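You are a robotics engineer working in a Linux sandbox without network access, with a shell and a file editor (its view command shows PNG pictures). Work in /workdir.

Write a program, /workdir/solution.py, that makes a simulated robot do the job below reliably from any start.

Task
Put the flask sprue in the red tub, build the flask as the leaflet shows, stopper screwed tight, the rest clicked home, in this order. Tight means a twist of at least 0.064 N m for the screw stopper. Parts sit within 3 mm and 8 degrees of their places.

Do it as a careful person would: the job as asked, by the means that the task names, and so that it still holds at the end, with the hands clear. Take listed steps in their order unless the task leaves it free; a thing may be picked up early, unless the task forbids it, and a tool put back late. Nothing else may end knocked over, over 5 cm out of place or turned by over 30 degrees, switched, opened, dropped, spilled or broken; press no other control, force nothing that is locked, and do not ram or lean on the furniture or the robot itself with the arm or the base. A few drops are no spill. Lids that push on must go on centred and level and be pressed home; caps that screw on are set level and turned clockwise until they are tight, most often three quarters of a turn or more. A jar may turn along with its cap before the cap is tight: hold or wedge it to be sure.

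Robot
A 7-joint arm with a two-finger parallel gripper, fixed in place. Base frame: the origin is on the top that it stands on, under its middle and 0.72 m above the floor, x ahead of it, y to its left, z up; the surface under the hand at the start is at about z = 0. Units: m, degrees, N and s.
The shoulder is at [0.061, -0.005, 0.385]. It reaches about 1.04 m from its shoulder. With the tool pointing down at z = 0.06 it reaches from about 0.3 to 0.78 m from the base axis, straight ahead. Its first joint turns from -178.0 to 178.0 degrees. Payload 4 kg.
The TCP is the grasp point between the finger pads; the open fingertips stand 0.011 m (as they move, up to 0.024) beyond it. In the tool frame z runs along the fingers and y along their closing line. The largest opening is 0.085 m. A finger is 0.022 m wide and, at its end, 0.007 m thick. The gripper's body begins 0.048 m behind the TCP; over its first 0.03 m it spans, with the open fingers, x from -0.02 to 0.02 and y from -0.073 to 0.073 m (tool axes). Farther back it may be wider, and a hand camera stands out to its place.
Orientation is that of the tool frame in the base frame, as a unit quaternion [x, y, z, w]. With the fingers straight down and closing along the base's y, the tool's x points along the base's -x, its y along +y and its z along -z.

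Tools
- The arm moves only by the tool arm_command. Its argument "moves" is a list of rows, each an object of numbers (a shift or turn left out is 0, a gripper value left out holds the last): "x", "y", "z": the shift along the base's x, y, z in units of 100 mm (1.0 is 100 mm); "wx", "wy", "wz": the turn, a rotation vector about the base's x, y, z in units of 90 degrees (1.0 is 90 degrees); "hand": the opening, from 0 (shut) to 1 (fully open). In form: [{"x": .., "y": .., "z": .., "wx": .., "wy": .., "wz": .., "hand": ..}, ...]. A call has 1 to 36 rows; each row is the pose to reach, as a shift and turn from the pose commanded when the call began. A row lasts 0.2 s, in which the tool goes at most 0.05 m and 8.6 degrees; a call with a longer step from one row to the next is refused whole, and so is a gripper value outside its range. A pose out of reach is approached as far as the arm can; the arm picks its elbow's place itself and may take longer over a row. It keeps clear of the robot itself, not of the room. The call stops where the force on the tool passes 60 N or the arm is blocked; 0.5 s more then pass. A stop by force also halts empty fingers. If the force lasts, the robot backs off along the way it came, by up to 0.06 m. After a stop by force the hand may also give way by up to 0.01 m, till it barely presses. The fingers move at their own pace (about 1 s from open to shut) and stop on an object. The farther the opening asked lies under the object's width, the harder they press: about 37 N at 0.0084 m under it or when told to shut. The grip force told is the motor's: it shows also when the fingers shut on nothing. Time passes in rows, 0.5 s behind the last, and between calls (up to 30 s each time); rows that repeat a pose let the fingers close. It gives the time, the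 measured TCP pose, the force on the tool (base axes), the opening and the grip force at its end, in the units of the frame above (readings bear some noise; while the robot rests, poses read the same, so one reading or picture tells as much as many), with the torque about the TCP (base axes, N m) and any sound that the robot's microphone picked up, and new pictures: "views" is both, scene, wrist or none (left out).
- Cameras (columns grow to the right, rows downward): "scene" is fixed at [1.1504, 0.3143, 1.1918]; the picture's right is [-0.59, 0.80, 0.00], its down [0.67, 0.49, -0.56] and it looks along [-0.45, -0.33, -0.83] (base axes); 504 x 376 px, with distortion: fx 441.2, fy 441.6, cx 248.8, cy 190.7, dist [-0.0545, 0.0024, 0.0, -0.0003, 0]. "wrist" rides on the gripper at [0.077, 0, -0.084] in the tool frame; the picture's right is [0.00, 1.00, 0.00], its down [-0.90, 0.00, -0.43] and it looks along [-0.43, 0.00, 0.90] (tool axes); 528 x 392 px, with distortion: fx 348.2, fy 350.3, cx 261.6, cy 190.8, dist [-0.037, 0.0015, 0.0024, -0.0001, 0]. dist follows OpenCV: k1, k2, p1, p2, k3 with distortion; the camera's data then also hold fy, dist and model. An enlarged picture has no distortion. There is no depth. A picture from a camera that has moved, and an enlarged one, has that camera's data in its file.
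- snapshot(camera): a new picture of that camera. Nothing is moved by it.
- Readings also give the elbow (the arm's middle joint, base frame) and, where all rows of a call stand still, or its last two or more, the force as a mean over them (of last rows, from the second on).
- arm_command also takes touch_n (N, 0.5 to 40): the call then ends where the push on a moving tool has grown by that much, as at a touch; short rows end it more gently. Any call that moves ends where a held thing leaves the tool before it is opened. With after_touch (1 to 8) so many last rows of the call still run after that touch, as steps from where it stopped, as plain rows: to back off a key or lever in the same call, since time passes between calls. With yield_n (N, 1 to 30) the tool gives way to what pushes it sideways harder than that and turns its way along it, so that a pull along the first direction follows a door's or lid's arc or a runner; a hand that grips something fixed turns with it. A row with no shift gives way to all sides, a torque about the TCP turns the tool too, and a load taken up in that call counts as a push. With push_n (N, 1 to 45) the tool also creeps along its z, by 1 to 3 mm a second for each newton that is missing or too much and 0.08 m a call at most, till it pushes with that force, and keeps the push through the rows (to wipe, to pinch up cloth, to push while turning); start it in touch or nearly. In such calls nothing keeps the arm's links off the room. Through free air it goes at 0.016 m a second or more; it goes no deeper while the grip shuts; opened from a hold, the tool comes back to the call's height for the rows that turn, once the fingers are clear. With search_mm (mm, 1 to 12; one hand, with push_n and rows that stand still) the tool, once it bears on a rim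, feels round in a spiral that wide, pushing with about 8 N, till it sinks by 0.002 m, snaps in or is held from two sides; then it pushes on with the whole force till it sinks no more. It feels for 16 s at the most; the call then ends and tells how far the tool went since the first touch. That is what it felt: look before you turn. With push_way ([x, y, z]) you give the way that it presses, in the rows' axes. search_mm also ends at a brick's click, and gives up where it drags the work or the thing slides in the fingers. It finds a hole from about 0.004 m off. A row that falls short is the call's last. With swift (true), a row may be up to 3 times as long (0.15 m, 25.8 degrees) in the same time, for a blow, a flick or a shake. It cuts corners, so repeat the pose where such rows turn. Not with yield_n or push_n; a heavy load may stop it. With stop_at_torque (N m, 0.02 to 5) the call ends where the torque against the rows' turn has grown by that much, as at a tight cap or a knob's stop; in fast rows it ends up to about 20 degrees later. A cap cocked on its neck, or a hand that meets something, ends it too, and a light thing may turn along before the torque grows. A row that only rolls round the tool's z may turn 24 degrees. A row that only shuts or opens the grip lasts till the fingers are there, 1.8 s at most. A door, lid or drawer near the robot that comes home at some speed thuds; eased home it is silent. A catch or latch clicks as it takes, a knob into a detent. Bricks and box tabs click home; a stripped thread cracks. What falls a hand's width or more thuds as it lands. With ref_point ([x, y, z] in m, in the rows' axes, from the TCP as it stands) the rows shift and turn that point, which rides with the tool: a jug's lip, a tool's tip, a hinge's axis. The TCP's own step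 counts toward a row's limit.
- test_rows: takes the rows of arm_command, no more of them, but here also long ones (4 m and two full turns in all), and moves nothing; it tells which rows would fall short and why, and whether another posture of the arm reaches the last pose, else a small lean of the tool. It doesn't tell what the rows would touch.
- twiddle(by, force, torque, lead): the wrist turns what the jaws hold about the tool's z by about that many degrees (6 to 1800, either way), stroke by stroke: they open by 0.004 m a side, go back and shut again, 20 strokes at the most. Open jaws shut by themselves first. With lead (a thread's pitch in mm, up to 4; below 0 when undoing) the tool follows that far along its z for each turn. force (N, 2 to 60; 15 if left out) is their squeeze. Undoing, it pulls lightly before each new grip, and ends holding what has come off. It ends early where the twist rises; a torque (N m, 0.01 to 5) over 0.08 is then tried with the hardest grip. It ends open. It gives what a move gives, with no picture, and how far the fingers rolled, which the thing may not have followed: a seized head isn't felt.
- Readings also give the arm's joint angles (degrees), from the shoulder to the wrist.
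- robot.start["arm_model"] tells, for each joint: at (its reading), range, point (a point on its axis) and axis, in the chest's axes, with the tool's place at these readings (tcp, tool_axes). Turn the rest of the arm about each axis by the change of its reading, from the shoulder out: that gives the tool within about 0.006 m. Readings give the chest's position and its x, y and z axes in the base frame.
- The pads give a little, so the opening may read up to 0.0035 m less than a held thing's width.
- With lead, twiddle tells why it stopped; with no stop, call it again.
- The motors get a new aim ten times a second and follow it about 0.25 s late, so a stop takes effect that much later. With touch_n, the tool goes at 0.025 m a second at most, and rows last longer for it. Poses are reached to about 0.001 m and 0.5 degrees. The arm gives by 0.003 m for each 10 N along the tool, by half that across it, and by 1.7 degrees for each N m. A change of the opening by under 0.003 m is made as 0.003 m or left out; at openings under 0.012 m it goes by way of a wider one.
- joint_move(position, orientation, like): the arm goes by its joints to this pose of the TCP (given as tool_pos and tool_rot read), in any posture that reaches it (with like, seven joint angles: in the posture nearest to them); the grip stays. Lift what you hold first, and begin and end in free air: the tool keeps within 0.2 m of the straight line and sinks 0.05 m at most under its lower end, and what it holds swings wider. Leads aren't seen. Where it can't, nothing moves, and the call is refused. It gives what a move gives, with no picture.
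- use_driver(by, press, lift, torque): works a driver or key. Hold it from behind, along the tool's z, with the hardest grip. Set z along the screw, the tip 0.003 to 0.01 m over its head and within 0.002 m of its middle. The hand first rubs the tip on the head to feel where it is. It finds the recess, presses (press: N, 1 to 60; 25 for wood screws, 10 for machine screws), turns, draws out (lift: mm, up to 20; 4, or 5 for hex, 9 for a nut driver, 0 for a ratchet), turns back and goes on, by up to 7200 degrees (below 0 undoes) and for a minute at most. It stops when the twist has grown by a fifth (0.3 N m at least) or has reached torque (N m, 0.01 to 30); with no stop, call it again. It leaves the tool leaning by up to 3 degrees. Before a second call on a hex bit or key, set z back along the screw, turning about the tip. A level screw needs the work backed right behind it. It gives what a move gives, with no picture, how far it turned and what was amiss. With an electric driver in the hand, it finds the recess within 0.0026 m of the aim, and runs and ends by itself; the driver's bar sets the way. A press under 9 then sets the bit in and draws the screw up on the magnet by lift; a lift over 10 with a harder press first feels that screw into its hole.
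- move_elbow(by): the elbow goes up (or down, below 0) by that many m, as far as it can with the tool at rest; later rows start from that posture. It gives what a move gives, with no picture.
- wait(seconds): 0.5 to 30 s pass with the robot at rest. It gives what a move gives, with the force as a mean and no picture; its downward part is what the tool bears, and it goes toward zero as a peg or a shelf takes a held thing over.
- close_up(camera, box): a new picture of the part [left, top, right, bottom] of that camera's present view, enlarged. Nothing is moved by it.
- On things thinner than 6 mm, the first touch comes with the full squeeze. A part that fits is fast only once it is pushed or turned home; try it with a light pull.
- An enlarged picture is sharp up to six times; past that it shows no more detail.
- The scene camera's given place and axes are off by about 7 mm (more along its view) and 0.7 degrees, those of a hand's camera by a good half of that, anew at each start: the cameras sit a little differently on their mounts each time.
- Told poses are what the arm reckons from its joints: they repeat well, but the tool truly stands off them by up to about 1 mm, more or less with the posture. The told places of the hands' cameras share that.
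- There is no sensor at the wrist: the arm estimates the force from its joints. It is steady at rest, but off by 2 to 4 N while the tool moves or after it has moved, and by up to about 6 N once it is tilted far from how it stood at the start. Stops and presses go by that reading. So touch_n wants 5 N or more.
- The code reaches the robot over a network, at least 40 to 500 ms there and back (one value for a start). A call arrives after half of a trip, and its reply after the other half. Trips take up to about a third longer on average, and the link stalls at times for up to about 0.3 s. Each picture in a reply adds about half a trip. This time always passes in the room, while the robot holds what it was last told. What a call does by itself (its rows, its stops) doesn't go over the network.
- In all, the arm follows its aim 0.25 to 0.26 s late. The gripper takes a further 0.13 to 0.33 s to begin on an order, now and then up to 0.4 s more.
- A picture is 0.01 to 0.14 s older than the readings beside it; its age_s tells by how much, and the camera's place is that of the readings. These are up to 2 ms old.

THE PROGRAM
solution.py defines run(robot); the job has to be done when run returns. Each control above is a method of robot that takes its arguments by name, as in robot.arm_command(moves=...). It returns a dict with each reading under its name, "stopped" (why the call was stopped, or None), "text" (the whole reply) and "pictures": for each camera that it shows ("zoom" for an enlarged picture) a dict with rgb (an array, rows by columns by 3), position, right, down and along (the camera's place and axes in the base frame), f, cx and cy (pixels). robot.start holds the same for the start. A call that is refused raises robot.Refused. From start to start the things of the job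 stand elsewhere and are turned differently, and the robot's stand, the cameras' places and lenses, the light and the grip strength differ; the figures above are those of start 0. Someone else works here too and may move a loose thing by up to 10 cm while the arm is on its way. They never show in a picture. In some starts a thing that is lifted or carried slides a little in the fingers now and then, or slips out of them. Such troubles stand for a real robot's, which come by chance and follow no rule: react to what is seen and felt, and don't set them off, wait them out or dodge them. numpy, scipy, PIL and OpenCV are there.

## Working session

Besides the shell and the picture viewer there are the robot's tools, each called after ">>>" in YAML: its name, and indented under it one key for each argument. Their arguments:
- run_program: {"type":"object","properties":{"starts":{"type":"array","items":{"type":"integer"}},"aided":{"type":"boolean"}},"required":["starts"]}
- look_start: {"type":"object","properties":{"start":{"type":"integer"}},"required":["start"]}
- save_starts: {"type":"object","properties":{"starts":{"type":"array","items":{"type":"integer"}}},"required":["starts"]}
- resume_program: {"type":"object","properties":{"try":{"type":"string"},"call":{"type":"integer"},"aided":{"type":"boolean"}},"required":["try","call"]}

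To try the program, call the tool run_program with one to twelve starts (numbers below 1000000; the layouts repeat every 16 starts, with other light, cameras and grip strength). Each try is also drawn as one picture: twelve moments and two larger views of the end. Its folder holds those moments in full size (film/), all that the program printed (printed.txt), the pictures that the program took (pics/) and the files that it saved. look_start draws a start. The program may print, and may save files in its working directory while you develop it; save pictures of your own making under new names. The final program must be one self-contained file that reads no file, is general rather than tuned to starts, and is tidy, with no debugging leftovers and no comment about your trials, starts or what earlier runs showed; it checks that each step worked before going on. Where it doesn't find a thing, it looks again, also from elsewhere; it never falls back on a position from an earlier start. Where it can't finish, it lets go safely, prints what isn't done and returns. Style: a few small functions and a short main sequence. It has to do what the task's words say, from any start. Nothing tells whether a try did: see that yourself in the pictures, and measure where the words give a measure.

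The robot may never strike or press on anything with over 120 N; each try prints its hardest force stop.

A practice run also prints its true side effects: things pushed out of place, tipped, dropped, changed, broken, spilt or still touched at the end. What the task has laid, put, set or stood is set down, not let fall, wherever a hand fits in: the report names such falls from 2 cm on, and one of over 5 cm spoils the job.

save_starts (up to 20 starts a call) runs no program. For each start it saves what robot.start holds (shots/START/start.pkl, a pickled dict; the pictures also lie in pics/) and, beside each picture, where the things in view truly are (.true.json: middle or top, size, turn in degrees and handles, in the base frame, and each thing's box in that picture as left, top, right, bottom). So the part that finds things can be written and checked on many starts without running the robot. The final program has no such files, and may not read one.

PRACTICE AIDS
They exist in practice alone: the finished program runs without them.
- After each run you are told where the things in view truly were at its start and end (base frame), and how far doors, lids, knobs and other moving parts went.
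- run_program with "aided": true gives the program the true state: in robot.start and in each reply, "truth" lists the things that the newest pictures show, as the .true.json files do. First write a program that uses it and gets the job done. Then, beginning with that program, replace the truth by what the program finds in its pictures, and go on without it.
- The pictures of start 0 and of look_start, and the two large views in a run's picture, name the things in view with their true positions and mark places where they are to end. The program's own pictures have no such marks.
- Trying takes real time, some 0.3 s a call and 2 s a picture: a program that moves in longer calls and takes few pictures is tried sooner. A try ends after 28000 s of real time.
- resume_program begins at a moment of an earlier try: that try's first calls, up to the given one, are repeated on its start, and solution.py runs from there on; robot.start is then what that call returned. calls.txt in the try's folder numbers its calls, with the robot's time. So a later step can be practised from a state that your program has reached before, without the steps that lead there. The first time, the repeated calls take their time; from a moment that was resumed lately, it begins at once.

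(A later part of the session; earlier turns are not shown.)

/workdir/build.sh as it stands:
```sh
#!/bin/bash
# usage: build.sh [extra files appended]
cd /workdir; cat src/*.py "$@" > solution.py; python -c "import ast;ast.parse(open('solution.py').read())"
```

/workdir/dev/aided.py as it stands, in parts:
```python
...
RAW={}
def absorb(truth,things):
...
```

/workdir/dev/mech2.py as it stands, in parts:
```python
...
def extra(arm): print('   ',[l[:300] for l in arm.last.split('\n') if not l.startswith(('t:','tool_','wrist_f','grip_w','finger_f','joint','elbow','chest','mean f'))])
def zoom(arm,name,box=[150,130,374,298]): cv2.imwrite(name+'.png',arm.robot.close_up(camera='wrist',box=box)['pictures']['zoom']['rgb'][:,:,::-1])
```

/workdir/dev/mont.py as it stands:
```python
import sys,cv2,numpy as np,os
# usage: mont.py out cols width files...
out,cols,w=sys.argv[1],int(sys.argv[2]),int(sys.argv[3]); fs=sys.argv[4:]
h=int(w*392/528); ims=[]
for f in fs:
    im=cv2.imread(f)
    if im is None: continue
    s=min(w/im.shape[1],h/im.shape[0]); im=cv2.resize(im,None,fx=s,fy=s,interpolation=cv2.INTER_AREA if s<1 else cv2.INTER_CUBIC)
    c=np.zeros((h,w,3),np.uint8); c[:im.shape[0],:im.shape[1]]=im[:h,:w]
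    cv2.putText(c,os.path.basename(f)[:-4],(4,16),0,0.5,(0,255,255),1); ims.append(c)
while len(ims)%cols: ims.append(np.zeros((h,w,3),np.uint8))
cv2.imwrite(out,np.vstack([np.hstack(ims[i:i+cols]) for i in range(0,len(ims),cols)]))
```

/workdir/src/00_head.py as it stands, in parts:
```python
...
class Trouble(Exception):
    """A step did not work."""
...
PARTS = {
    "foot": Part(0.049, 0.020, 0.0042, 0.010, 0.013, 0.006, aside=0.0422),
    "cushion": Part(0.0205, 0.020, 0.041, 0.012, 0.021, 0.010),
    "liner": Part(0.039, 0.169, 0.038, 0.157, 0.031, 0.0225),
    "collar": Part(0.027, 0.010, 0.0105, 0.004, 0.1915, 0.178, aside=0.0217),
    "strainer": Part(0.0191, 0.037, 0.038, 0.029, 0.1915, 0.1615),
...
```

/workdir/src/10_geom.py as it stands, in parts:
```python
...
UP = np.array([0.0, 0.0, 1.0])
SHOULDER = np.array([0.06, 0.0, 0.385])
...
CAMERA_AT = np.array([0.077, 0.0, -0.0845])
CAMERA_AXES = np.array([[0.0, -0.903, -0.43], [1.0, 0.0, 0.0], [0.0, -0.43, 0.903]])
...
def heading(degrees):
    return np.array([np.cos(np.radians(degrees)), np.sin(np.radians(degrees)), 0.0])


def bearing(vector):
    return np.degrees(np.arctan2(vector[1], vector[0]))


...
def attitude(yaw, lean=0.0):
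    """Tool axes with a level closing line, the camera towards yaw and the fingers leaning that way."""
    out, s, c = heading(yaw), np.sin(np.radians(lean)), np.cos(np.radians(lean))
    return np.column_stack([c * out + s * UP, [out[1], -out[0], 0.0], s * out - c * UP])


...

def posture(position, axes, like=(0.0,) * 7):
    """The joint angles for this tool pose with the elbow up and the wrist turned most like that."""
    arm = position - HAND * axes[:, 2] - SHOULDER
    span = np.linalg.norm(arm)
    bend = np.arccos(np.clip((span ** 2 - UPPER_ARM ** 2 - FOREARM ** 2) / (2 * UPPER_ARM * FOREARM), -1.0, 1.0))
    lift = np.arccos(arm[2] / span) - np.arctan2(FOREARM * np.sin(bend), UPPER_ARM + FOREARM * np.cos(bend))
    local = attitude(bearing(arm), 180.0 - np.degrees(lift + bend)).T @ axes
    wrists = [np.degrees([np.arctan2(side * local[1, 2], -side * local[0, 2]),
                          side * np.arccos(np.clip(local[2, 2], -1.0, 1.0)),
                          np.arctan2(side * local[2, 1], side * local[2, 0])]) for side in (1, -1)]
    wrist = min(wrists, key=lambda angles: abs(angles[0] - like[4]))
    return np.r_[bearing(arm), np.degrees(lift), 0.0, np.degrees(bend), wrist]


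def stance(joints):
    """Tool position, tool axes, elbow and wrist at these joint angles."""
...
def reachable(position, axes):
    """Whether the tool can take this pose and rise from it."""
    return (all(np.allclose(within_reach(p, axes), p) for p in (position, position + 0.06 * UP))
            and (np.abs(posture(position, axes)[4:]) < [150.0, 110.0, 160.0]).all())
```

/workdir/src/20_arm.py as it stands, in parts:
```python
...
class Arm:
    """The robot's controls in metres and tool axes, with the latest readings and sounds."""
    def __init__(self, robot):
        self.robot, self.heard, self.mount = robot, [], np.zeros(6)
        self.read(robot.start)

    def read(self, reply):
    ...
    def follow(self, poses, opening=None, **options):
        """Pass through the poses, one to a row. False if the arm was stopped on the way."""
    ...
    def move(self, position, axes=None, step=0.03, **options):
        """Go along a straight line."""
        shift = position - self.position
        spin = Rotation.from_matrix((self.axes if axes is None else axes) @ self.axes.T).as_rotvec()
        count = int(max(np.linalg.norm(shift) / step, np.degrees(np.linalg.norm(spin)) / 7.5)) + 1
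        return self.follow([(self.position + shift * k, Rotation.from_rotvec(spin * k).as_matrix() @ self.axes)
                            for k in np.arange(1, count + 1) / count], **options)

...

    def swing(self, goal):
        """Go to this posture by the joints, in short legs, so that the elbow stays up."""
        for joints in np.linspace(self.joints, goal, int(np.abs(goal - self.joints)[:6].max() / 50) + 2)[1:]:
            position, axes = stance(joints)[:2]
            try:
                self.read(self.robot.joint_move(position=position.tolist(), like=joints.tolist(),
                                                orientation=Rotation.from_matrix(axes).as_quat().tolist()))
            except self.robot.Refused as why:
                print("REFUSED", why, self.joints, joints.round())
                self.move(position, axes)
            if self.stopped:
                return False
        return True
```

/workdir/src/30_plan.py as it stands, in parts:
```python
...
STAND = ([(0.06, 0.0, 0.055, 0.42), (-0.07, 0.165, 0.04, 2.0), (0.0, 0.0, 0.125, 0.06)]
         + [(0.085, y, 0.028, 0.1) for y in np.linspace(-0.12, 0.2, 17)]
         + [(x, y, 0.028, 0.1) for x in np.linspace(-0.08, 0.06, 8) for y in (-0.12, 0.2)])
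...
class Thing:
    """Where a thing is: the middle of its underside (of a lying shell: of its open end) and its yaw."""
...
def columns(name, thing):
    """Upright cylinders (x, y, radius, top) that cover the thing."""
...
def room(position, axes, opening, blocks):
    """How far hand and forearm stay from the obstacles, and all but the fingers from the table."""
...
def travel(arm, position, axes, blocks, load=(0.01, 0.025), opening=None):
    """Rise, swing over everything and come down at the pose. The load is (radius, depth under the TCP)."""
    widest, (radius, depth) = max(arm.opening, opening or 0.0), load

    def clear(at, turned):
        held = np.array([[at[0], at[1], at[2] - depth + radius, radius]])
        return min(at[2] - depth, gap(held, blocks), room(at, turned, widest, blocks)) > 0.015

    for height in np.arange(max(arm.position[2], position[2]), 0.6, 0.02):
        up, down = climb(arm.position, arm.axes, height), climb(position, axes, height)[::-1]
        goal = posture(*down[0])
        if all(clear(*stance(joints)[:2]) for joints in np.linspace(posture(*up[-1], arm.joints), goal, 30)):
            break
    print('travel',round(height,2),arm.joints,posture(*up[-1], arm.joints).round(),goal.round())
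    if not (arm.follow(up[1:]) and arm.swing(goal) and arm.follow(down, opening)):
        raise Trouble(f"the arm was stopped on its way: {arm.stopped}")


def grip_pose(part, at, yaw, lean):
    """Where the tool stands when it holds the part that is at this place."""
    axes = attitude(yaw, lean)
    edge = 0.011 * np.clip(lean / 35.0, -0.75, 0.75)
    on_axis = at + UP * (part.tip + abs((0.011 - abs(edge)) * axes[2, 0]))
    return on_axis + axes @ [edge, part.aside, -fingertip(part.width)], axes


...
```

```bash
cd /workdir; head -32 runs/034_start13/printed.txt | cut -c1-220; cd runs/034_start13; python ../../dev/mont.py ../../tmp/a.png 3 500 button_hover.png button_after.png inner_cup_hover.png inner_cup_after.png cup_hover.png cup_after.png
```

```text
[ 0.6  -0.14  0.  ] {'name': 'screw stopper', 'centre': [0.601, -0.14, 0.213], 'size': [0.042, 0.042, 0.025], 'yaw': -117.0, 'tilt': 0, 'foot_top_z': [0.2, 0.225]}
travel 0.3 [-8.2, 38.8, 12.8, 70.3, -8.4, 71.3, 5.9] [-15.  39.   0.  70.   0.  71.  -0.] [  28.   32.    0.  124.   85.   59. -151.]
picked -51/60 [0.5357, -0.044, 0.069] F [1.1, 0.1, -0.6] w 0.022   ('button', [0.546, -0.057, 0.047], 0)
travel 0.21 [-2.3, 81.5, -40.5, 117.4, 116.3, 102.1, -173.9] [  28.   46.    0.  125.   95.   59. -170.] [  5.  47.   0. 124.   0. -51.  -0.]
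[5.5, 74.3, 0.1, 114.1, -0.4, -68.2, -0.2] stopped in row 5: the force on the tool changed by as much as was asked; the commanded pose now lies on the row's line, as far along as the tool got
staged [0.6828, 0.0585, 0.0913] F [1.0, -1.3, -0.9] w 0.0338   ('button', [0.694, 0.059, 0.008], 0)
travel 0.13 [5.4, 65.2, -0.1, 119.1, -0.5, -64.0, 0.0] [  6.  59.   0. 121.  -1. -60.  -0.] [ 5. 60.  0. 60.  0. 60.  0.]
picked 5/0 [0.6932, 0.0586, 0.0709] F [0.8, 0.5, -1.9] w 0.0217   ('button', [0.694, 0.059, 0.048], 0)
[5.4, 64.9, 0.3, 60.7, -0.2, 54.5, 0.3]
travel 0.29 [5.4, 64.9, 0.3, 60.7, -0.2, 54.5, 0.3] [ 5. 51.  0. 48.  0. 81.  0.] [-15.  39.   0.  72.   0.  69.   0.]
hover [0.5992, -0.1398, 0.2702] F [2.0, -0.3, -0.7] w 0.0217   ('button', [0.599, -0.14, 0.247], 0)
[-14.1, 40.2, 1.2, 73.6, -0.9, 66.7, 0.9]
touch [0.5997, -0.1403, 0.2524] F [1.6, 0.8, 2.4] w 0.0217  stopped in row 11: the force on the tool changed by as much as was asked; the commanded po ('button', [0.6, -0.14, 0.229], 0)
    ['torque: [0.04, 0.08, 0.19]', "stopped in row 11: the force on the tool changed by as much as was asked; the commanded pose now lies on the row's line, as far along as the tool got"]
push10 [0.6001, -0.14, 0.251] F [1.4, 0.3, 9.0] w 0.0217 ['snap']  ('button', [0.601, -0.14, 0.228], 0)
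let go [0.5993, -0.1403, 0.3099] F [2.1, 0.4, -1.3] w 0.0319   ('button', [0.601, -0.14, 0.228], 0)
press 6 [0.6015, -0.1402, 0.2594] F [-0.6, 0.7, 5.8] w 0.0   ('button', [0.601, -0.14, 0.228], 0)
press 12 [0.6021, -0.1405, 0.2593] F [-2.4, 0.9, 12.8] w 0.0   ('button', [0.602, -0.14, 0.228], 0)
press 20 [0.6019, -0.1405, 0.2591] F [-2.9, 0.8, 20.1] w 0.0   ('button', [0.602, -0.14, 0.227], 0)
press 30 [0.6033, -0.1408, 0.2595] F [-6.5, 2.1, 30.6] w 0.0   ('button', [0.603, -0.141, 0.228], 1)
after [0.6008, -0.14, 0.3084] F [2.7, 0.8, -0.2] w 0.0   ('button', [0.601, -0.14, 0.228], 0)
travel 0.31 [-13.9, 38.2, 1.5, 69.8, -1.0, 72.1, 0.9] [-15.  38.   0.  70.   0.  72.   0.] [ 16.   5.   0. 122.   0.  63.  -0.]
picked 16/-10 [0.2851, 0.0651, 0.0752] F [1.7, 0.0, -2.2] w 0.0502   ('inner cup', [0.284, 0.065, 0.055], 0)
travel 0.1 [16.3, 42.6, 0.4, 137.0, -0.6, 10.3, 0.7] [ 16.  39.   0. 137.   0.  14.  -1.] [ 5. 73.  0. 37.  0. 80.  0.]
[5.8, 78.3, 1.8, 36.1, -1.6, 75.7, 0.6] stopped in row 7: the force on the tool changed by as much as was asked; the commanded pose now lies on the row's line, as far along as the tool got
staged [0.7008, 0.0605, 0.0952] F [1.8, 0.7, -1.3] w 0.0619   ('inner cup', [0.7, 0.06, 0.015], 0)
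travel 0.1 [5.9, 73.0, 1.8, 37.1, -1.4, 80.0, 0.5] [ 5. 73.  0. 37.  0. 80. -0.] [ 5. 64.  0. 59.  0. 58. -0.]
picked 5/0 [0.7001, 0.0601, 0.074] F [1.0, 0.2, -1.4] w 0.0502   ('inner cup', [0.7, 0.06, 0.055], 0)
[6.0, 65.3, 1.4, 58.9, -1.1, 55.6, 0.6]
travel 0.3 [6.0, 65.3, 1.4, 58.9, -1.1, 55.6, 0.6] [ 6. 52.  0. 45.  0. 83. -0.] [-15.  38.   0.  71.   0.  70.   0.]
hover [0.5997, -0.14, 0.2787] F [2.0, 0.4, 0.0] w 0.0502   ('inner cup', [0.6, -0.14, 0.261], 0)
[-14.4, 39.4, 0.5, 73.3, -0.4, 67.2, 0.6]
```

View /workdir/tmp/a.png

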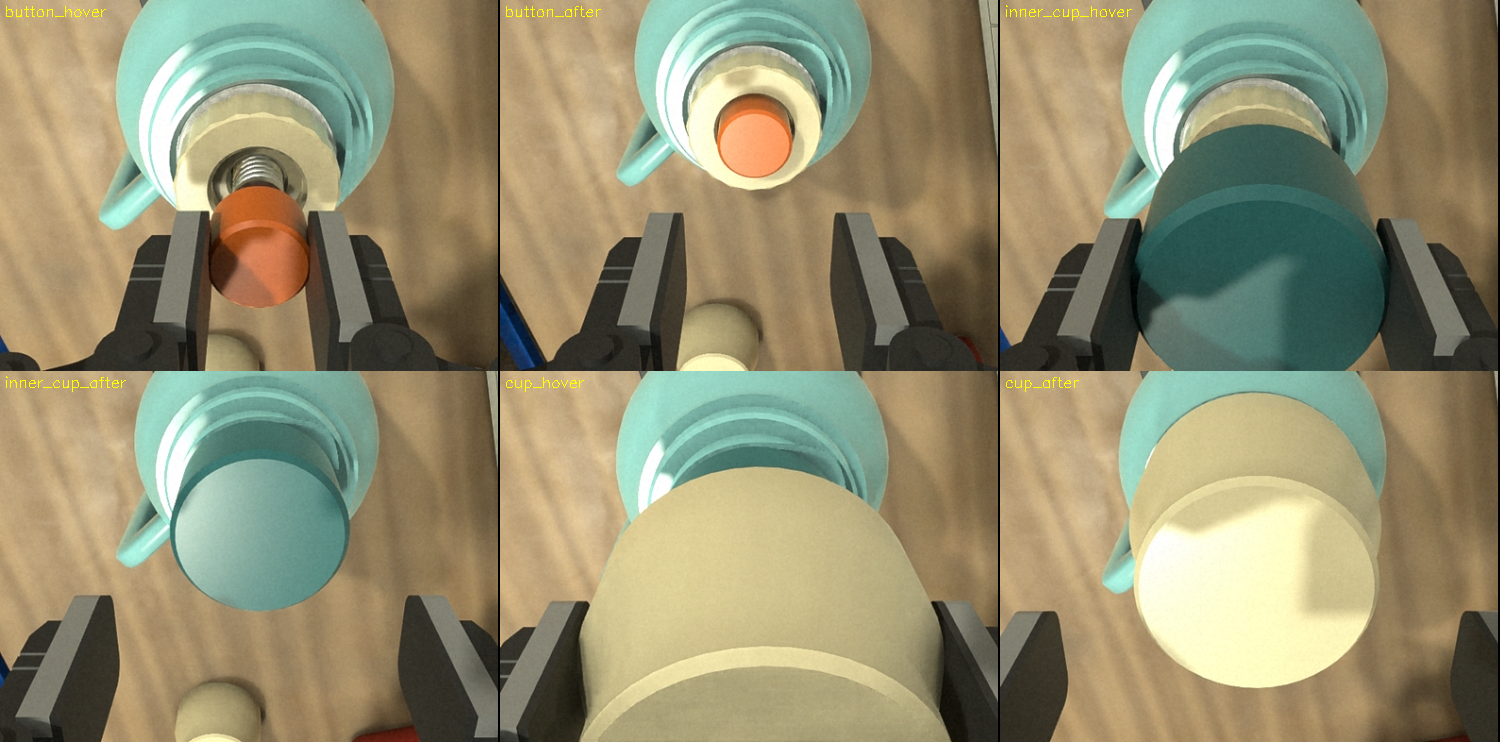

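```bash
cd /workdir
cat > dev/lay.py <<'E'
import pickle,json,glob,sys
exec(open('/workdir/src/00_head.py').read()); exec(open('/workdir/src/10_geom.py').read()); exec(open('/workdir/src/30_plan.py').read()); exec(open('/workdir/dev/aided.py').read())
FIX={0:(.600,-.140),1:(.594,-.131),2:(.489,.257),3:(.49,.275),4:(.603,-.147),5:(.331,-.107),6:(.594,-.142),7:(.6,-.148),8:(.603,-.133),9:(.351,-.505),10:(.597,-.153),11:(.337,-.532),12:(.394,.465),13:(.600,-.140),14:(.601,.252),15:(.58,-.144)}
def layout(k):
    things={}
    for f in sorted(glob.glob(f'/workdir/shots/{k}/pics/*.true.json')):
        j=json.load(open(f)); absorb(j if isinstance(j,list) else j['things'],things)
    things['fixture']=Thing(np.r_[FIX[k],0.0],0); return things
def start(k): return pickle.load(open(f'/workdir/shots/{k}/start.pkl','rb'))
E
cat > tmp/t.py <<'E'
exec(open('/workdir/dev/lay.py').read())
tiles=[]
for k in range(16):
    th=layout(k); s=start(k); p=s['pictures']['scene']; o=np.array(p['position']); a=np.array(p['along']); hit=o-a*o[2]/a[2]
    P=np.array([t.at[:2] for n,t in th.items()]); print(k,len(th),'hit',hit[:2].round(2),'maxdist',np.linalg.norm(P-hit[:2],axis=1).max().round(2),'swing',[int(f([bearing(q-SHOULDER[:2]) for q in P])) for f in (min,max)],'missing',[n for n in PARTS if n not in th])
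    S=280; gx,gy=np.meshgrid(np.arange(380),np.arange(500)); X=np.stack([gx/S-0.25,0.9-gy/S,0*gx],-1)
    C=np.column_stack([p['right'],p['down'],p['along']]); q=(X-o)@C; uv=q[...,:2]/np.maximum(q[...,2:],0.05)*p['f']+[p['cx'],p['cy']]
    im=cv2.remap(p['rgb'][:,:,::-1].copy(),uv[...,0].astype('f4'),uv[...,1].astype('f4'),1)
    px=lambda x,y:(int((x+.25)*S),int((0.9-y)*S))
    for n,t in th.items():
        for c in columns(n,t): cv2.circle(im,px(*c[:2]),int(c[2]*S),(0,255,0),1)
    cv2.circle(im,px(.06,0),int(.7*S),(255,0,0),1); cv2.circle(im,px(.06,0),int(.28*S),(255,0,0),1); cv2.putText(im,str(k),(5,25),0,0.8,(0,255,255),2); tiles.append(im)
cv2.imwrite('tmp/a.png',np.vstack([np.hstack(tiles[i*4:i*4+4]) for i in range(2)]))
cv2.imwrite('tmp/b.png',np.vstack([np.hstack(tiles[i*4:i*4+4]) for i in range(2,4)]))
E
python tmp/t.py
```

```text
0 16 hit [ 0.51 -0.16] maxdist 0.46 swing [-54, 13] missing []
1 15 hit [ 0.5  -0.13] maxdist 0.43 swing [-57, 8] missing []
2 15 hit [0.41 0.33] maxdist 0.45 swing [17, 85] missing []
3 16 hit [0.52 0.37] maxdist 0.44 swing [1, 86] missing []
4 14 hit [ 0.56 -0.11] maxdist 0.4 swing [-58, 4] missing ['spring']
5 16 hit [ 0.31 -0.19] maxdist 0.44 swing [-100, 24] missing []
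6 14 hit [ 0.41 -0.18] maxdist 0.59 swing [-28, 1] missing []
7 15 hit [ 0.59 -0.14] maxdist 0.4 swing [-54, 10] missing []
8 16 hit [ 0.44 -0.15] maxdist 0.51 swing [-54, 6] missing []
9 14 hit [ 0.14 -0.39] maxdist 0.57 swing [-90, -43] missing []
10 15 hit [ 0.48 -0.12] maxdist 0.46 swing [-57, 13] missing []
11 16 hit [ 0.24 -0.37] maxdist 0.49 swing [-91, -43] missing []
12 15 hit [0.27 0.42] maxdist 0.42 swing [46, 93] missing []
13 13 hit [ 0.44 -0.18] maxdist 0.53 swing [-27, 10] missing ['spring']
14 16 hit [0.43 0.26] maxdist 0.48 swing [0, 72] missing []
15 15 hit [ 0.45 -0.1 ] maxdist 0.47 swing [-57, 10] missing []
```

View /workdir/tmp/a.png

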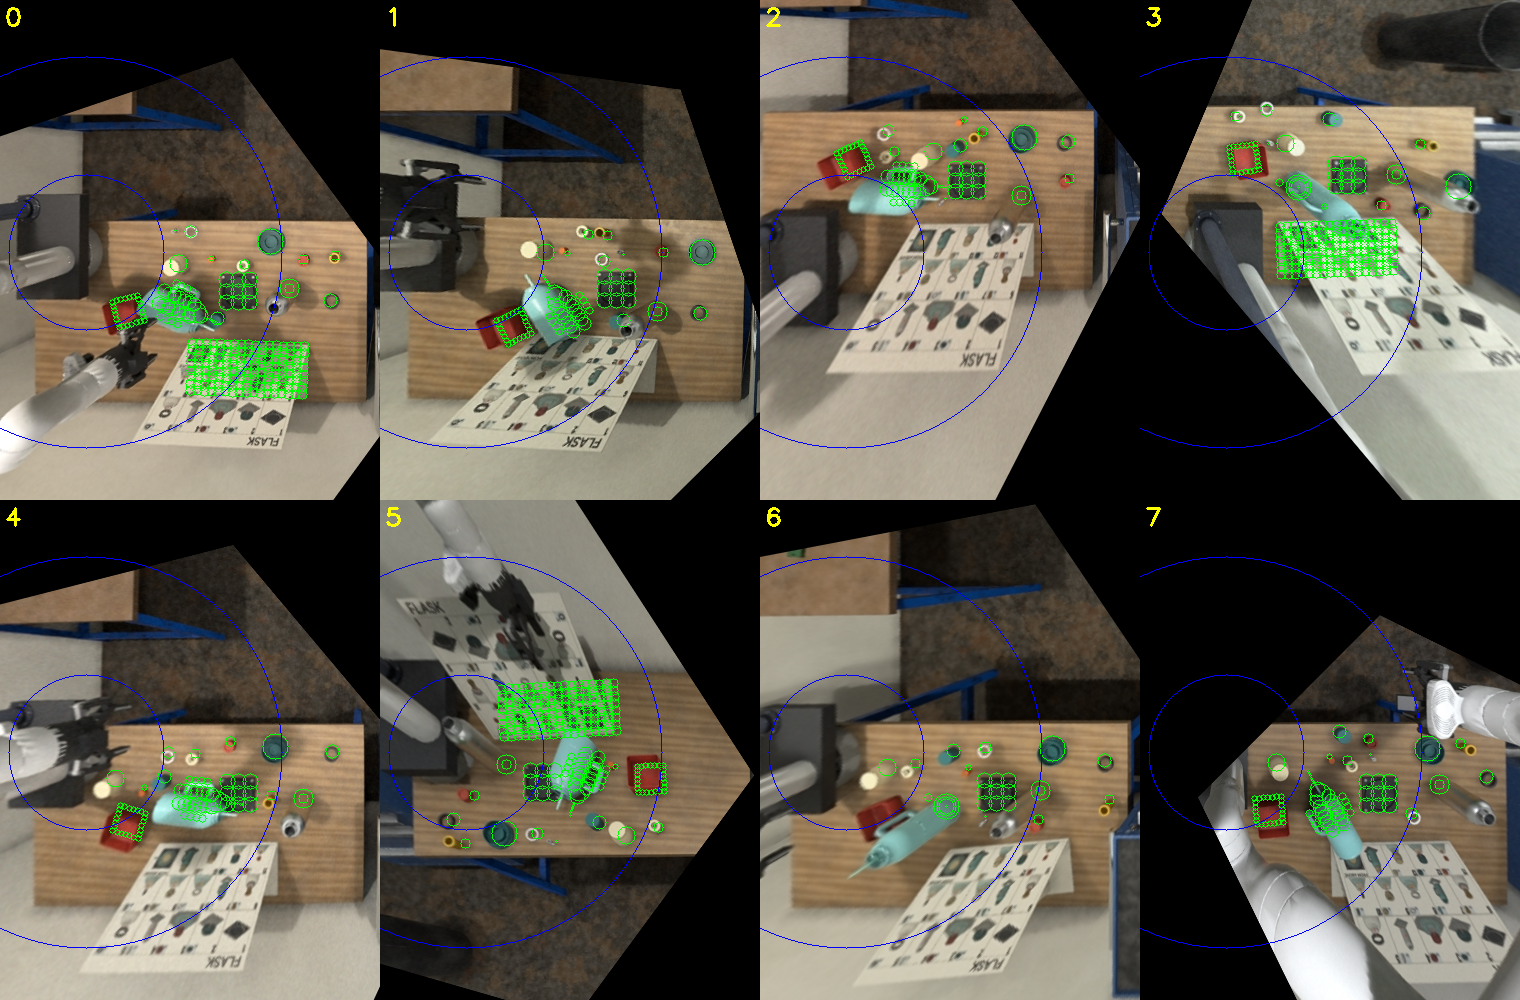

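View /workdir/tmp/b.png

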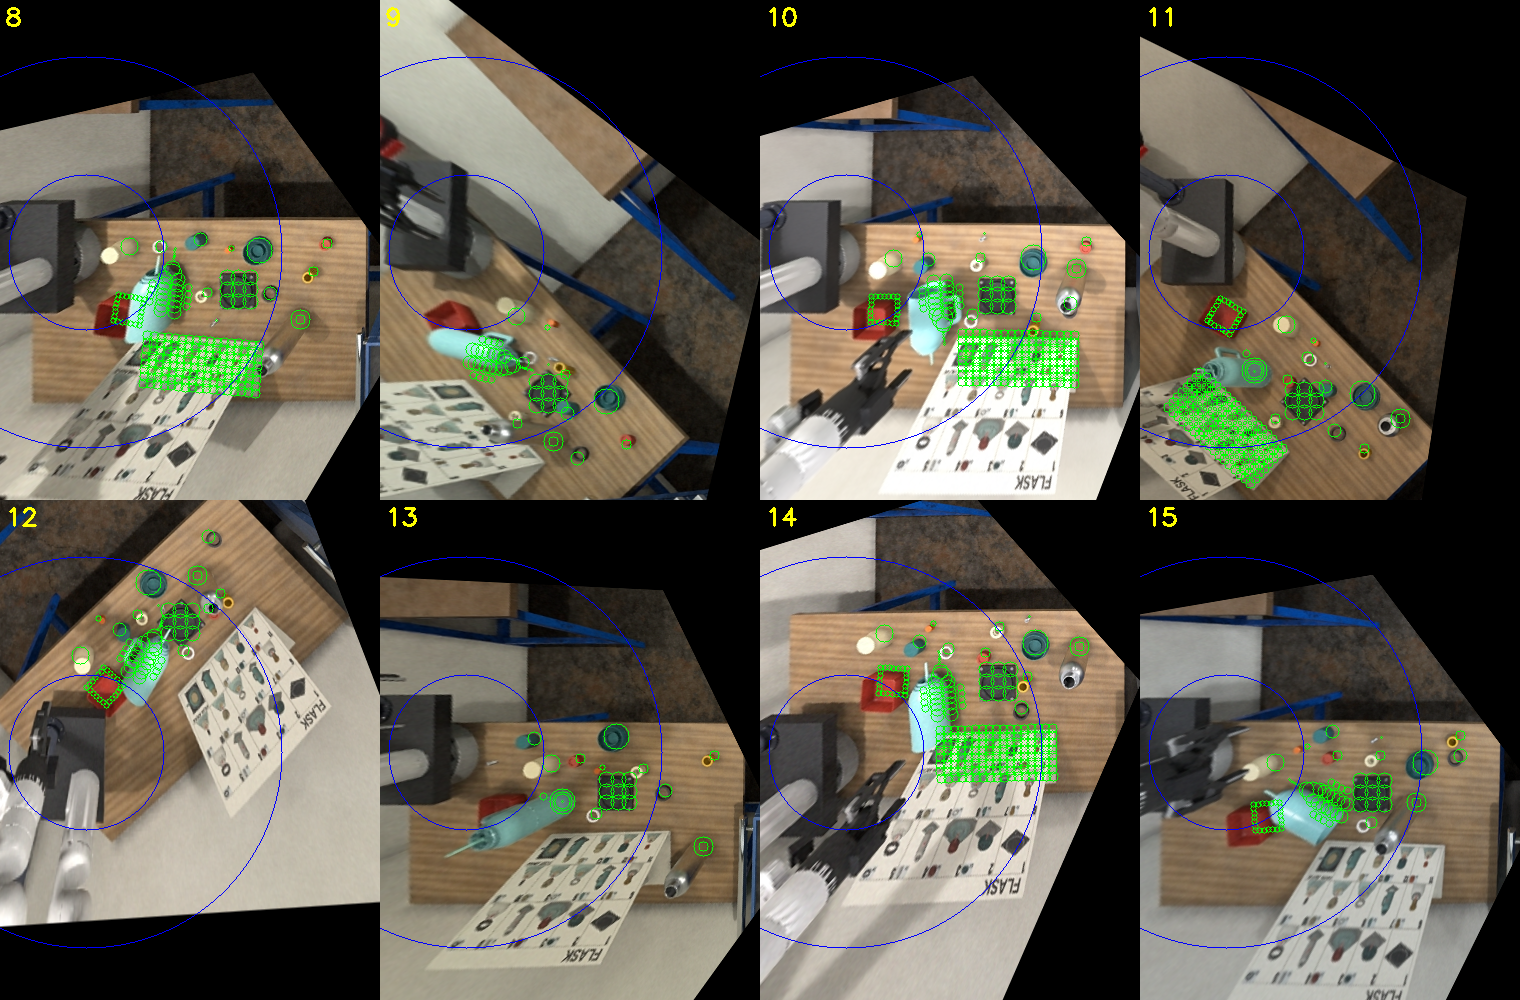

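```bash
cd /workdir; python - <<'E'
import cv2,glob,json
for f in sorted(glob.glob('runs/034_start13/pics/*.png'))[:14]:
    j=json.load(open(f[:-4]+'.json')); print(f,cv2.imread(f).shape,j.get('f'),j.get('cx'),j.get('cy'),list(j)[:14] if 'zoom' in f else '')
for f in sorted(glob.glob('runs/010_start0/*.png'))[:4]: print(f,cv2.imread(f).shape)
E
cat > tmp/t.py <<'E'
exec(open('/workdir/dev/lay.py').read())
tiles=[]
for k in range(16):
    s=start(k); p=s['pictures']['scene']; o=np.array(p['position']); a=np.array(p['along']); hit=o-a*o[2]/a[2]
    S=160; gx,gy=np.meshgrid(np.arange(300),np.arange(340)); X=np.stack([gx/S-0.5,1.05-gy/S,0*gx],-1)
    C=np.column_stack([p['right'],p['down'],p['along']]); q=(X-o)@C; uv=q[...,:2]/np.maximum(q[...,2:],0.05)*p['f']+[p['cx'],p['cy']]
    im=cv2.remap(p['rgb'],uv[...,0].astype('f4'),uv[...,1].astype('f4'),1)
    L=np.log(cv2.GaussianBlur(im.astype('f4'),(0,0),1)+8); rg=L[...,0]-L[...,1]; bg=L[...,2]-L[...,1]
    m=(rg>0.1)&(rg<0.45)&(bg<-0.17)&(bg>-0.6)&(L[...,1]>np.log(65))
    near=np.linalg.norm(X-hit,axis=2)<0.4
    med=np.median(L[m&near],axis=0); print(k,np.exp(med).round(),(med[0]-med[1]).round(2),(med[2]-med[1]).round(2))
    d=L-med; m=(abs(d[...,0]-d[...,1])<0.08)&(abs(d[...,2]-d[...,1])<0.11)&(abs(d[...,1])<0.5)
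    m=cv2.morphologyEx(m.astype('u1'),cv2.MORPH_OPEN,np.ones((5,5)))
    out=im[:,:,::-1].copy(); out[m>0]=(out[m>0]*0.5+[0,120,0]); tiles.append(out)
cv2.imwrite('tmp/a.png',np.vstack([np.hstack((tiles+tiles)[i*6:i*6+6]) for i in range(3)]))
E
python tmp/t.py
```

```text
runs/034_start13/pics/463_wrist.png (392, 528, 3) 348.2 261.6 190.8 
runs/034_start13/pics/464_wrist.png (392, 528, 3) 348.2 261.6 190.8 
runs/034_start13/pics/469_wrist.png (392, 528, 3) 348.2 261.6 190.8 
runs/034_start13/pics/475_wrist.png (392, 528, 3) 348.2 261.6 190.8 
runs/034_start13/pics/487_wrist.png (392, 528, 3) 348.2 261.6 190.8 
runs/034_start13/pics/493_wrist.png (392, 528, 3) 348.2 261.6 190.8 
runs/034_start13/pics/499_wrist.png (392, 528, 3) 348.2 261.6 190.8 
runs/034_start13/pics/505_wrist.png (392, 528, 3) 348.2 261.6 190.8 
runs/034_start13/pics/506_zoom.png (393, 528, 3) 639.9 263.1 167.9 ['position', 'right', 'down', 'along', 'f', 'cx', 'cy', 'age_s']
runs/034_start13/pics/508_wrist.png (392, 528, 3) 348.2 261.6 190.8 
runs/034_start13/pics/510_wrist.png (392, 528, 3) 348.2 261.6 190.8 
runs/034_start13/pics/514_wrist.png (392, 528, 3) 348.2 261.6 190.8 
runs/034_start13/pics/515_zoom.png (393, 528, 3) 639.9 263.1 167.9 ['position', 'right', 'down', 'along', 'f', 'cx', 'cy', 'age_s']
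runs/034_start13/pics/520_wrist.png (392, 528, 3) 348.2 261.6 190.8 
runs/010_start0/cal0.png (393, 528, 3)
runs/010_start0/cal1.png (393, 528, 3)
runs/010_start0/cal2.png (393, 528, 3)
runs/010_start0/cal3.png (393, 528, 3)
0 [166. 134. 101.] 0.21 -0.28
1 [135. 114.  85.] 0.17 -0.3
2 [155. 126.  95.] 0.21 -0.28
3 [180. 157. 123.] 0.14 -0.24
4 [159. 132. 101.] 0.19 -0.27
5 [132. 110.  84.] 0.18 -0.27
6 [152. 125.  93.] 0.19 -0.3
7 [132. 110.  86.] 0.18 -0.25
8 [166. 137. 103.] 0.19 -0.28
9 [150. 128.  95.] 0.16 -0.29
10 [200. 165. 130.] 0.19 -0.24
11 [139. 111.  81.] 0.22 -0.32
12 [153. 126.  96.] 0.2 -0.27
13 [135. 111.  81.] 0.19 -0.32
14 [177. 145. 113.] 0.2 -0.25
15 [139. 118.  93.] 0.16 -0.24
```

View /workdir/tmp/a.png

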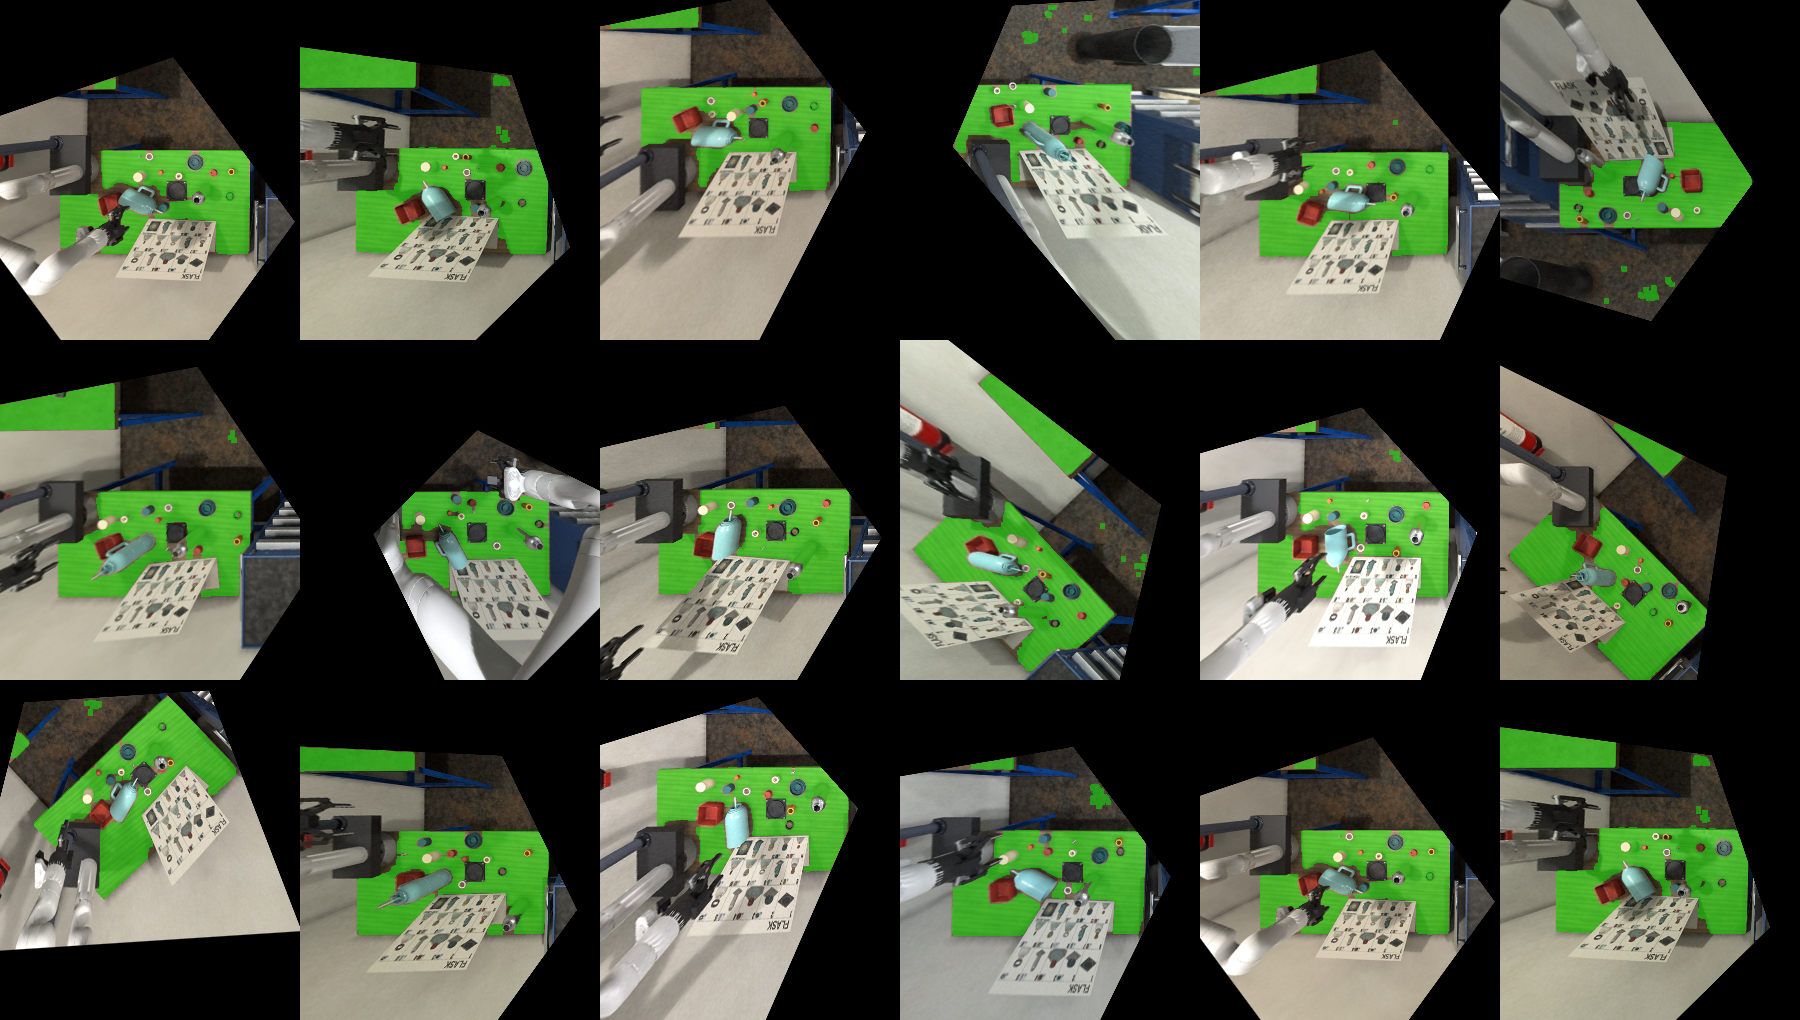

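```bash
cd /workdir; python - <<'E'
s=open('src/30_plan.py').read()
i=s.index("    print('travel'"); j=s.index('def grip_pose')
s=s[:i]+'''    if not (arm.follow(up[1:]) and arm.swing(posture(*up[-1], arm.joints), 12.0) and arm.swing(goal)
            and arm.follow(down, opening)):
        raise Trouble(f"the arm was stopped on its way: {arm.stopped}")


'''+s[j:]
open('src/30_plan.py','w').write(s)
s=open('src/20_arm.py').read()
i=s.index('    def swing')
s=s[:i]+'''    def swing(self, goal, near_enough=1.0):
        """Go to this posture by the joints, in short legs, so that the elbow stays up."""
        way = np.abs(goal - self.joints)
        for joints in np.linspace(self.joints, goal, int(way[:6].max() / 50) + 2)[1:] if way.max() > near_enough else ():
            position, axes = stance(joints)[:2]
            try:
                self.read(self.robot.joint_move(position=position.tolist(), like=joints.tolist(),
                                                orientation=Rotation.from_matrix(axes).as_quat().tolist()))
            except self.robot.Refused as why:
                print("REFUSED", why, self.joints, joints.round())
                self.move(position, axes)
            if self.stopped:
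                return False
        return True

    def look(self, at=None, size=0.0):
        """A picture from the hand's camera, enlarged to show a ball of this size round that point."""
        rows, across = self.lens["rgb"].shape[:2]
        box = np.array([0, 0, across, rows])
        if at is not None:
            seen = (at - self.position - self.axes @ CAMERA_AT) @ self.axes @ CAMERA_AXES
            half = np.clip(self.lens["f"] * size / 2 / seen[2] / rows, 0.085, 0.5) * box[2:]
            middle = np.clip(seen[:2] / seen[2] * self.lens["f"] + box[2:] / 2, half, box[2:] - half)
            box = np.r_[middle - half, middle + half].astype(int)
        return View(self.robot.close_up(camera="wrist", box=box.tolist())["pictures"]["zoom"], self)


'''
s=s.replace("self.robot, self.heard, self.mount = robot, [], np.zeros(6)","self.robot, self.heard, self.mount, self.lens = robot, [], np.zeros(6), robot.start[\"pictures\"][\"wrist\"]")
open('src/20_arm.py','w').write(s)
E
cat > src/40_see.py <<'E'
# ---------------------------------------------------------------- pictures

CELL = 0.002
WOOD = np.array([4.85, 0.19, -0.28])


class View:
    """A picture with its camera, whose mount is corrected by what the arm has measured."""

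    def __init__(self, picture, arm=None):
        self.picture, self.rgb = picture, picture["rgb"].astype(np.float32)
        self.hand = arm and (arm.position, arm.axes, arm.opening)
        self.remount(arm.mount if arm else np.zeros(6))

    def remount(self, mount):
        told = Rotation.from_matrix(np.column_stack([self.picture[key] for key in ("right", "down", "along")]))
        self.origin = self.picture["position"] + told.apply(mount[:3])
        self.axes = (told * Rotation.from_rotvec(mount[3:])).as_matrix()
        return self

    def project(self, points):
        seen = (points - self.origin) @ self.axes
        return seen[..., :2] / np.maximum(seen[..., 2:], 0.01) * self.picture["f"] + [self.picture["cx"], self.picture["cy"]]

    def on_level(self, pixels, height):
        rays = (pixels - [self.picture["cx"], self.picture["cy"]]) / self.picture["f"] @ self.axes[:, :2].T + self.axes[:, 2]
        return self.origin + rays * (height - self.origin[2]) / rays[..., 2:]

    def sample(self, image, points):
        """The image's values at a two-dimensional array of points; zero outside the picture."""
        return cv2.remap(image, self.project(points).astype(np.float32), None, cv2.INTER_LINEAR)


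def tones(rgb):
    """Brightness, redness and blueness, as logarithms."""
    red, green, blue = np.moveaxis(np.log(rgb + 8.0), -1, 0)
    return np.stack([green, red - green, blue - green], axis=-1)


def level_grid(low, high, height=0.0, cell=CELL):
    x, y = np.meshgrid(np.arange(low[0], high[0], cell), np.arange(low[1], high[1], cell))
    return np.stack([x, y, np.full_like(x, height)], axis=-1)


def find_table(view):
    """The outline of the wooden top at which the scene camera looks."""
    aim = view.on_level(np.array([view.picture["cx"], view.picture["cy"]]), 0.0)
    grid = level_grid(aim - 0.9, aim + 0.9, cell=0.006)
    tone, near = tones(view.sample(cv2.blur(view.rgb, (3, 3)), grid)), np.linalg.norm(grid - aim, axis=2) < 0.4
    wood = np.median(tone[near & (np.abs(tone - WOOD) < [0.7, 0.15, 0.15]).all(axis=2)], axis=0)
    mask = (np.abs(tone - wood) < [0.5, 0.08, 0.11]).all(axis=2).astype(np.uint8)
    patches = cv2.connectedComponents(cv2.morphologyEx(mask, cv2.MORPH_OPEN, np.ones((5, 5))))[1]
    large = np.flatnonzero(np.bincount(patches[near & (patches > 0)]) > 600)
    return cv2.convexHull(grid[np.isin(patches, large)][:, :2].astype(np.float32))


def inside(table, point):
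    return cv2.pointPolygonTest(table, (float(point[0]), float(point[1])), True)


def stations(table, rings):
    """Poses high over the table, on rings (distance, height, lean) round the shoulder."""
    poses = []
    for out, height, lean in rings:
        ring = [(SHOULDER * [1, 1, 0] + out * heading(swing) + height * UP, attitude(swing, lean))
                for swing in range(-150, 151, 3)]
        ring = [(at, axes) for at, axes in ring if room(at, axes, 0.085, np.array(STAND)) > 0.03
                and min(inside(table, at + axes @ [0.09, side, -0.09]) for side in (-0.05, 0.05)) > 0.0]
        if ring:
            count = int(np.radians(3 * len(ring)) * (out + 0.2) / 0.5) + 1
            poses += [ring[int(k)] for k in np.linspace(0, len(ring) - 1, count + 1)][::-1 if len(poses) % 2 else 1]
    return poses


E
cat > tmp/t.py <<'E'
exec(open('/workdir/dev/lay.py').read()); exec(open('/workdir/src/40_see.py').read())
RINGS=((0.24,0.40,12),(0.48,0.40,25),(0.70,0.40,30))
for k in range(16):
    th=layout(k); s=start(k); table=find_table(View(s['pictures']['scene'])); st=stations(table,RINGS)
    cnt={}
    for n,t in th.items():
        c=0
        for p,R in st:
            q=(t.at+UP*(PARTS[n].height if n in PARTS and not t.lying else 0)-p-R@CAMERA_AT)@R@CAMERA_AXES; u,v=q[:2]/q[2]*348
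            c+=q[2]>0 and abs(u)<250 and -185<v<(185 if abs(u)<120 else 50)
        cnt[n]=int(c)
    print(k,len(st),round(cv2.contourArea(table),2),all(reachable(*q) for q in st),[(int(bearing(p-SHOULDER))) for p,R in st],{n:c for n,c in cnt.items() if c<2})
E
python tmp/t.py
```

```text
0 8 0.6 True [-21, 9, -75, -36, 6, 3, -21, -42] {'button': 1}
1 10 0.73 True [-123, -87, 12, 6, -26, -57, -108, 3, -18, -38] {'liner': 1, 'strainer': 1, 'stopper': 1}
2 9 0.69 True [-12, 39, 90, 66, 29, -6, -6, 15, 38] {'fixture': 1}
3 9 0.61 True [-3, 42, 90, 75, 36, -3, -3, 18, 42] {'shell': 1, 'gasket': 1, 'stopper': 1}
4 10 0.71 True [-117, -87, 6, 3, -33, -69, -105, 3, -21, -42] {}
5 9 0.59 True [-117, -18, 21, 24, -8, -39, -24, -3, 18] {'collar': 1, 'strainer': 1, 'shell': 1}
6 10 0.73 True [-117, -84, 9, 6, -33, -69, -105, 3, -21, -42] {'sprue': 1, 'liner': 1, 'shell': 1, 'gasket': 1, 'stopper': 1}
7 8 0.53 True [-21, 9, -54, -26, 3, 3, -18, -38] {'cushion': 1}
8 8 0.49 True [-21, 12, -36, -15, 6, 3, -18, -36] {'liner': 1}
9 10 0.69 True [-150, -117, -84, -42, -78, -114, -147, -42, -66, -87] {'sprue': 1, 'liner': 1}
10 8 0.58 True [-21, 9, -66, -33, 3, 3, -21, -45] {'spring': 1, 'stopper': 1}
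11 10 0.73 True [-150, -117, -84, -45, -81, -114, -147, -45, -69, -90] {'sprue': 1, 'liner': 1, 'shell': 1}
12 9 0.76 True [-14, 36, 90, 81, 48, 18, 24, 45, 69] {'button': 1}
13 10 0.72 True [-119, -87, 9, 6, -33, -69, -105, 3, -21, -42] {'sprue': 1, 'liner': 1, 'inner cup': 1, 'shell': 1, 'button': 1}
14 9 0.7 True [-18, 36, 90, 66, 26, -8, -6, 15, 38] {}
15 10 0.72 True [-123, -87, 9, 6, -33, -72, -111, 3, -21, -42] {'strainer': 1}
```

```bash
cd /workdir; python - <<'E'
s=open('src/40_see.py').read()
i=s.index('def stations')
s=s[:i]+'''def stations(table):
    """Poses high over the table; each next one shows the most of what the earlier ones showed least."""
    cells = np.array([cell for cell in level_grid((-1, -1), (1, 1), cell=0.04).reshape(-1, 3)
                      if inside(table, cell) > 0 and 0.13 < np.linalg.norm(cell) < 1.03])
    poses = [(SHOULDER * [1, 1, 0] + out * heading(swing) + 0.42 * UP, attitude(swing, lean))
             for out, lean in ((0.24, 10), (0.36, 15), (0.48, 20), (0.6, 20), (0.72, 25)) for swing in range(-150, 151, 6)]
    poses = [(at, axes) for at, axes in poses if room(at, axes, 0.085, np.array(STAND)) > 0.03
             and min(inside(table, at + axes @ [0.09, side, -0.09]) for side in (-0.05, 0.05)) > 0.0]
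    seen = np.array([(cells - at - axes @ CAMERA_AT) @ axes @ CAMERA_AXES for at, axes in poses])
    across, down = np.abs(seen[..., 0] / seen[..., 2]), seen[..., 1] / seen[..., 2]
    shown = (across < 0.65) & (down > -0.5) & (down < np.where(across < 0.3, 0.5, 0.12))
    wanted = np.ones(len(cells))
    while True:
        best = np.argmax(shown @ wanted)
        wanted[shown[best]] *= 0.25
        shown[best] = False
        yield poses[best]


'''
open('src/40_see.py','w').write(s)
s=open('tmp/t.py').read().replace("st=stations(table,RINGS)","g=stations(table); st=[next(g) for _ in range(8)]").replace("(int(bearing(p-SHOULDER)))","(int(bearing(p-SHOULDER)),int(100*np.hypot(*(p-SHOULDER)[:2])))")
open('tmp/t.py','w').write(s)
E
python tmp/t.py
cat > tmp/r.py <<'E'
import pickle
def run(robot):
    arm=Arm(robot); table=find_table(View(robot.start['pictures']['scene'])); g=stations(table); st=sorted([next(g) for _ in range(8)],key=lambda q:bearing(q[0]-SHOULDER))
    things={}; absorb(robot.start['truth'],things); out=[]; orig=robot.close_up
    for p,R in st:
        travel(arm,p,R,np.array(STAND)); v=arm.look(); out.append((v.picture,v.hand)); absorb(robot.wait(seconds=0.5).get('truth',[]),things)
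    pickle.dump(dict(views=out,table=table,raw=RAW,scene=robot.start['pictures']['scene']),open('survey.pkl','wb')); print(len(RAW))
E
./build.sh dev/aided.py tmp/r.py
```

```text
0 8 0.6 True [(-24, 48), (-18, 71), (-36, 36), (-18, 59), (-29, 36), (-12, 71), (-54, 48), (-18, 36)] {'spring': 1}
1 8 0.73 True [(-18, 48), (-84, 36), (-18, 71), (-12, 36), (-96, 36), (-24, 60), (-12, 71), (-18, 24)] {}
2 8 0.69 True [(18, 48), (90, 36), (12, 71), (24, 36), (90, 24), (12, 60), (36, 23), (24, 72)] {'button': 1}
3 8 0.61 True [(24, 48), (72, 36), (18, 71), (36, 36), (18, 59), (90, 24), (12, 71), (84, 36)] {}
4 8 0.71 True [(-24, 48), (-78, 35), (-18, 71), (-29, 36), (-18, 59), (-96, 36), (-12, 71), (-18, 36)] {}
5 8 0.59 True [(-6, 47), (-84, 23), (0, 59), (-6, 71), (-12, 36), (-102, 24), (-12, 71), (0, 36)] {}
6 8 0.73 True [(-24, 48), (-78, 35), (-18, 71), (-29, 36), (-18, 59), (-96, 36), (-12, 71), (-18, 36)] {}
7 8 0.53 True [(-18, 59), (-24, 36), (-18, 71), (-29, 36), (-29, 71), (-18, 48), (-18, 24), (-12, 71)] {}
8 8 0.49 True [(-18, 59), (-18, 36), (-18, 71), (-18, 48), (-12, 71), (-12, 36), (-24, 72), (-24, 36)] {}
9 8 0.69 True [(-66, 48), (-59, 72), (-119, 35), (-78, 35), (-66, 72), (-96, 23), (-66, 60), (-126, 36)] {}
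10 8 0.58 True [(-24, 48), (-18, 71), (-29, 36), (-18, 59), (-36, 36), (-12, 71), (-18, 36), (-42, 71)] {}
11 8 0.73 True [(-72, 48), (-66, 72), (-132, 36), (-78, 35), (-59, 72), (-96, 23), (-66, 60), (-119, 47)] {'liner': 1}
12 8 0.76 True [(48, 60), (48, 24), (48, 72), (90, 24), (48, 36), (-12, 24), (42, 71), (48, 48)] {}
13 8 0.72 True [(-24, 48), (-78, 35), (-18, 71), (-29, 36), (-18, 59), (-96, 36), (-12, 71), (-18, 36)] {}
14 8 0.7 True [(18, 48), (72, 36), (12, 71), (24, 23), (12, 60), (90, 36), (24, 72), (72, 24)] {}
15 8 0.72 True [(-24, 48), (-84, 36), (-18, 71), (-24, 36), (-96, 36), (-18, 59), (-12, 71), (-18, 36)] {}
```

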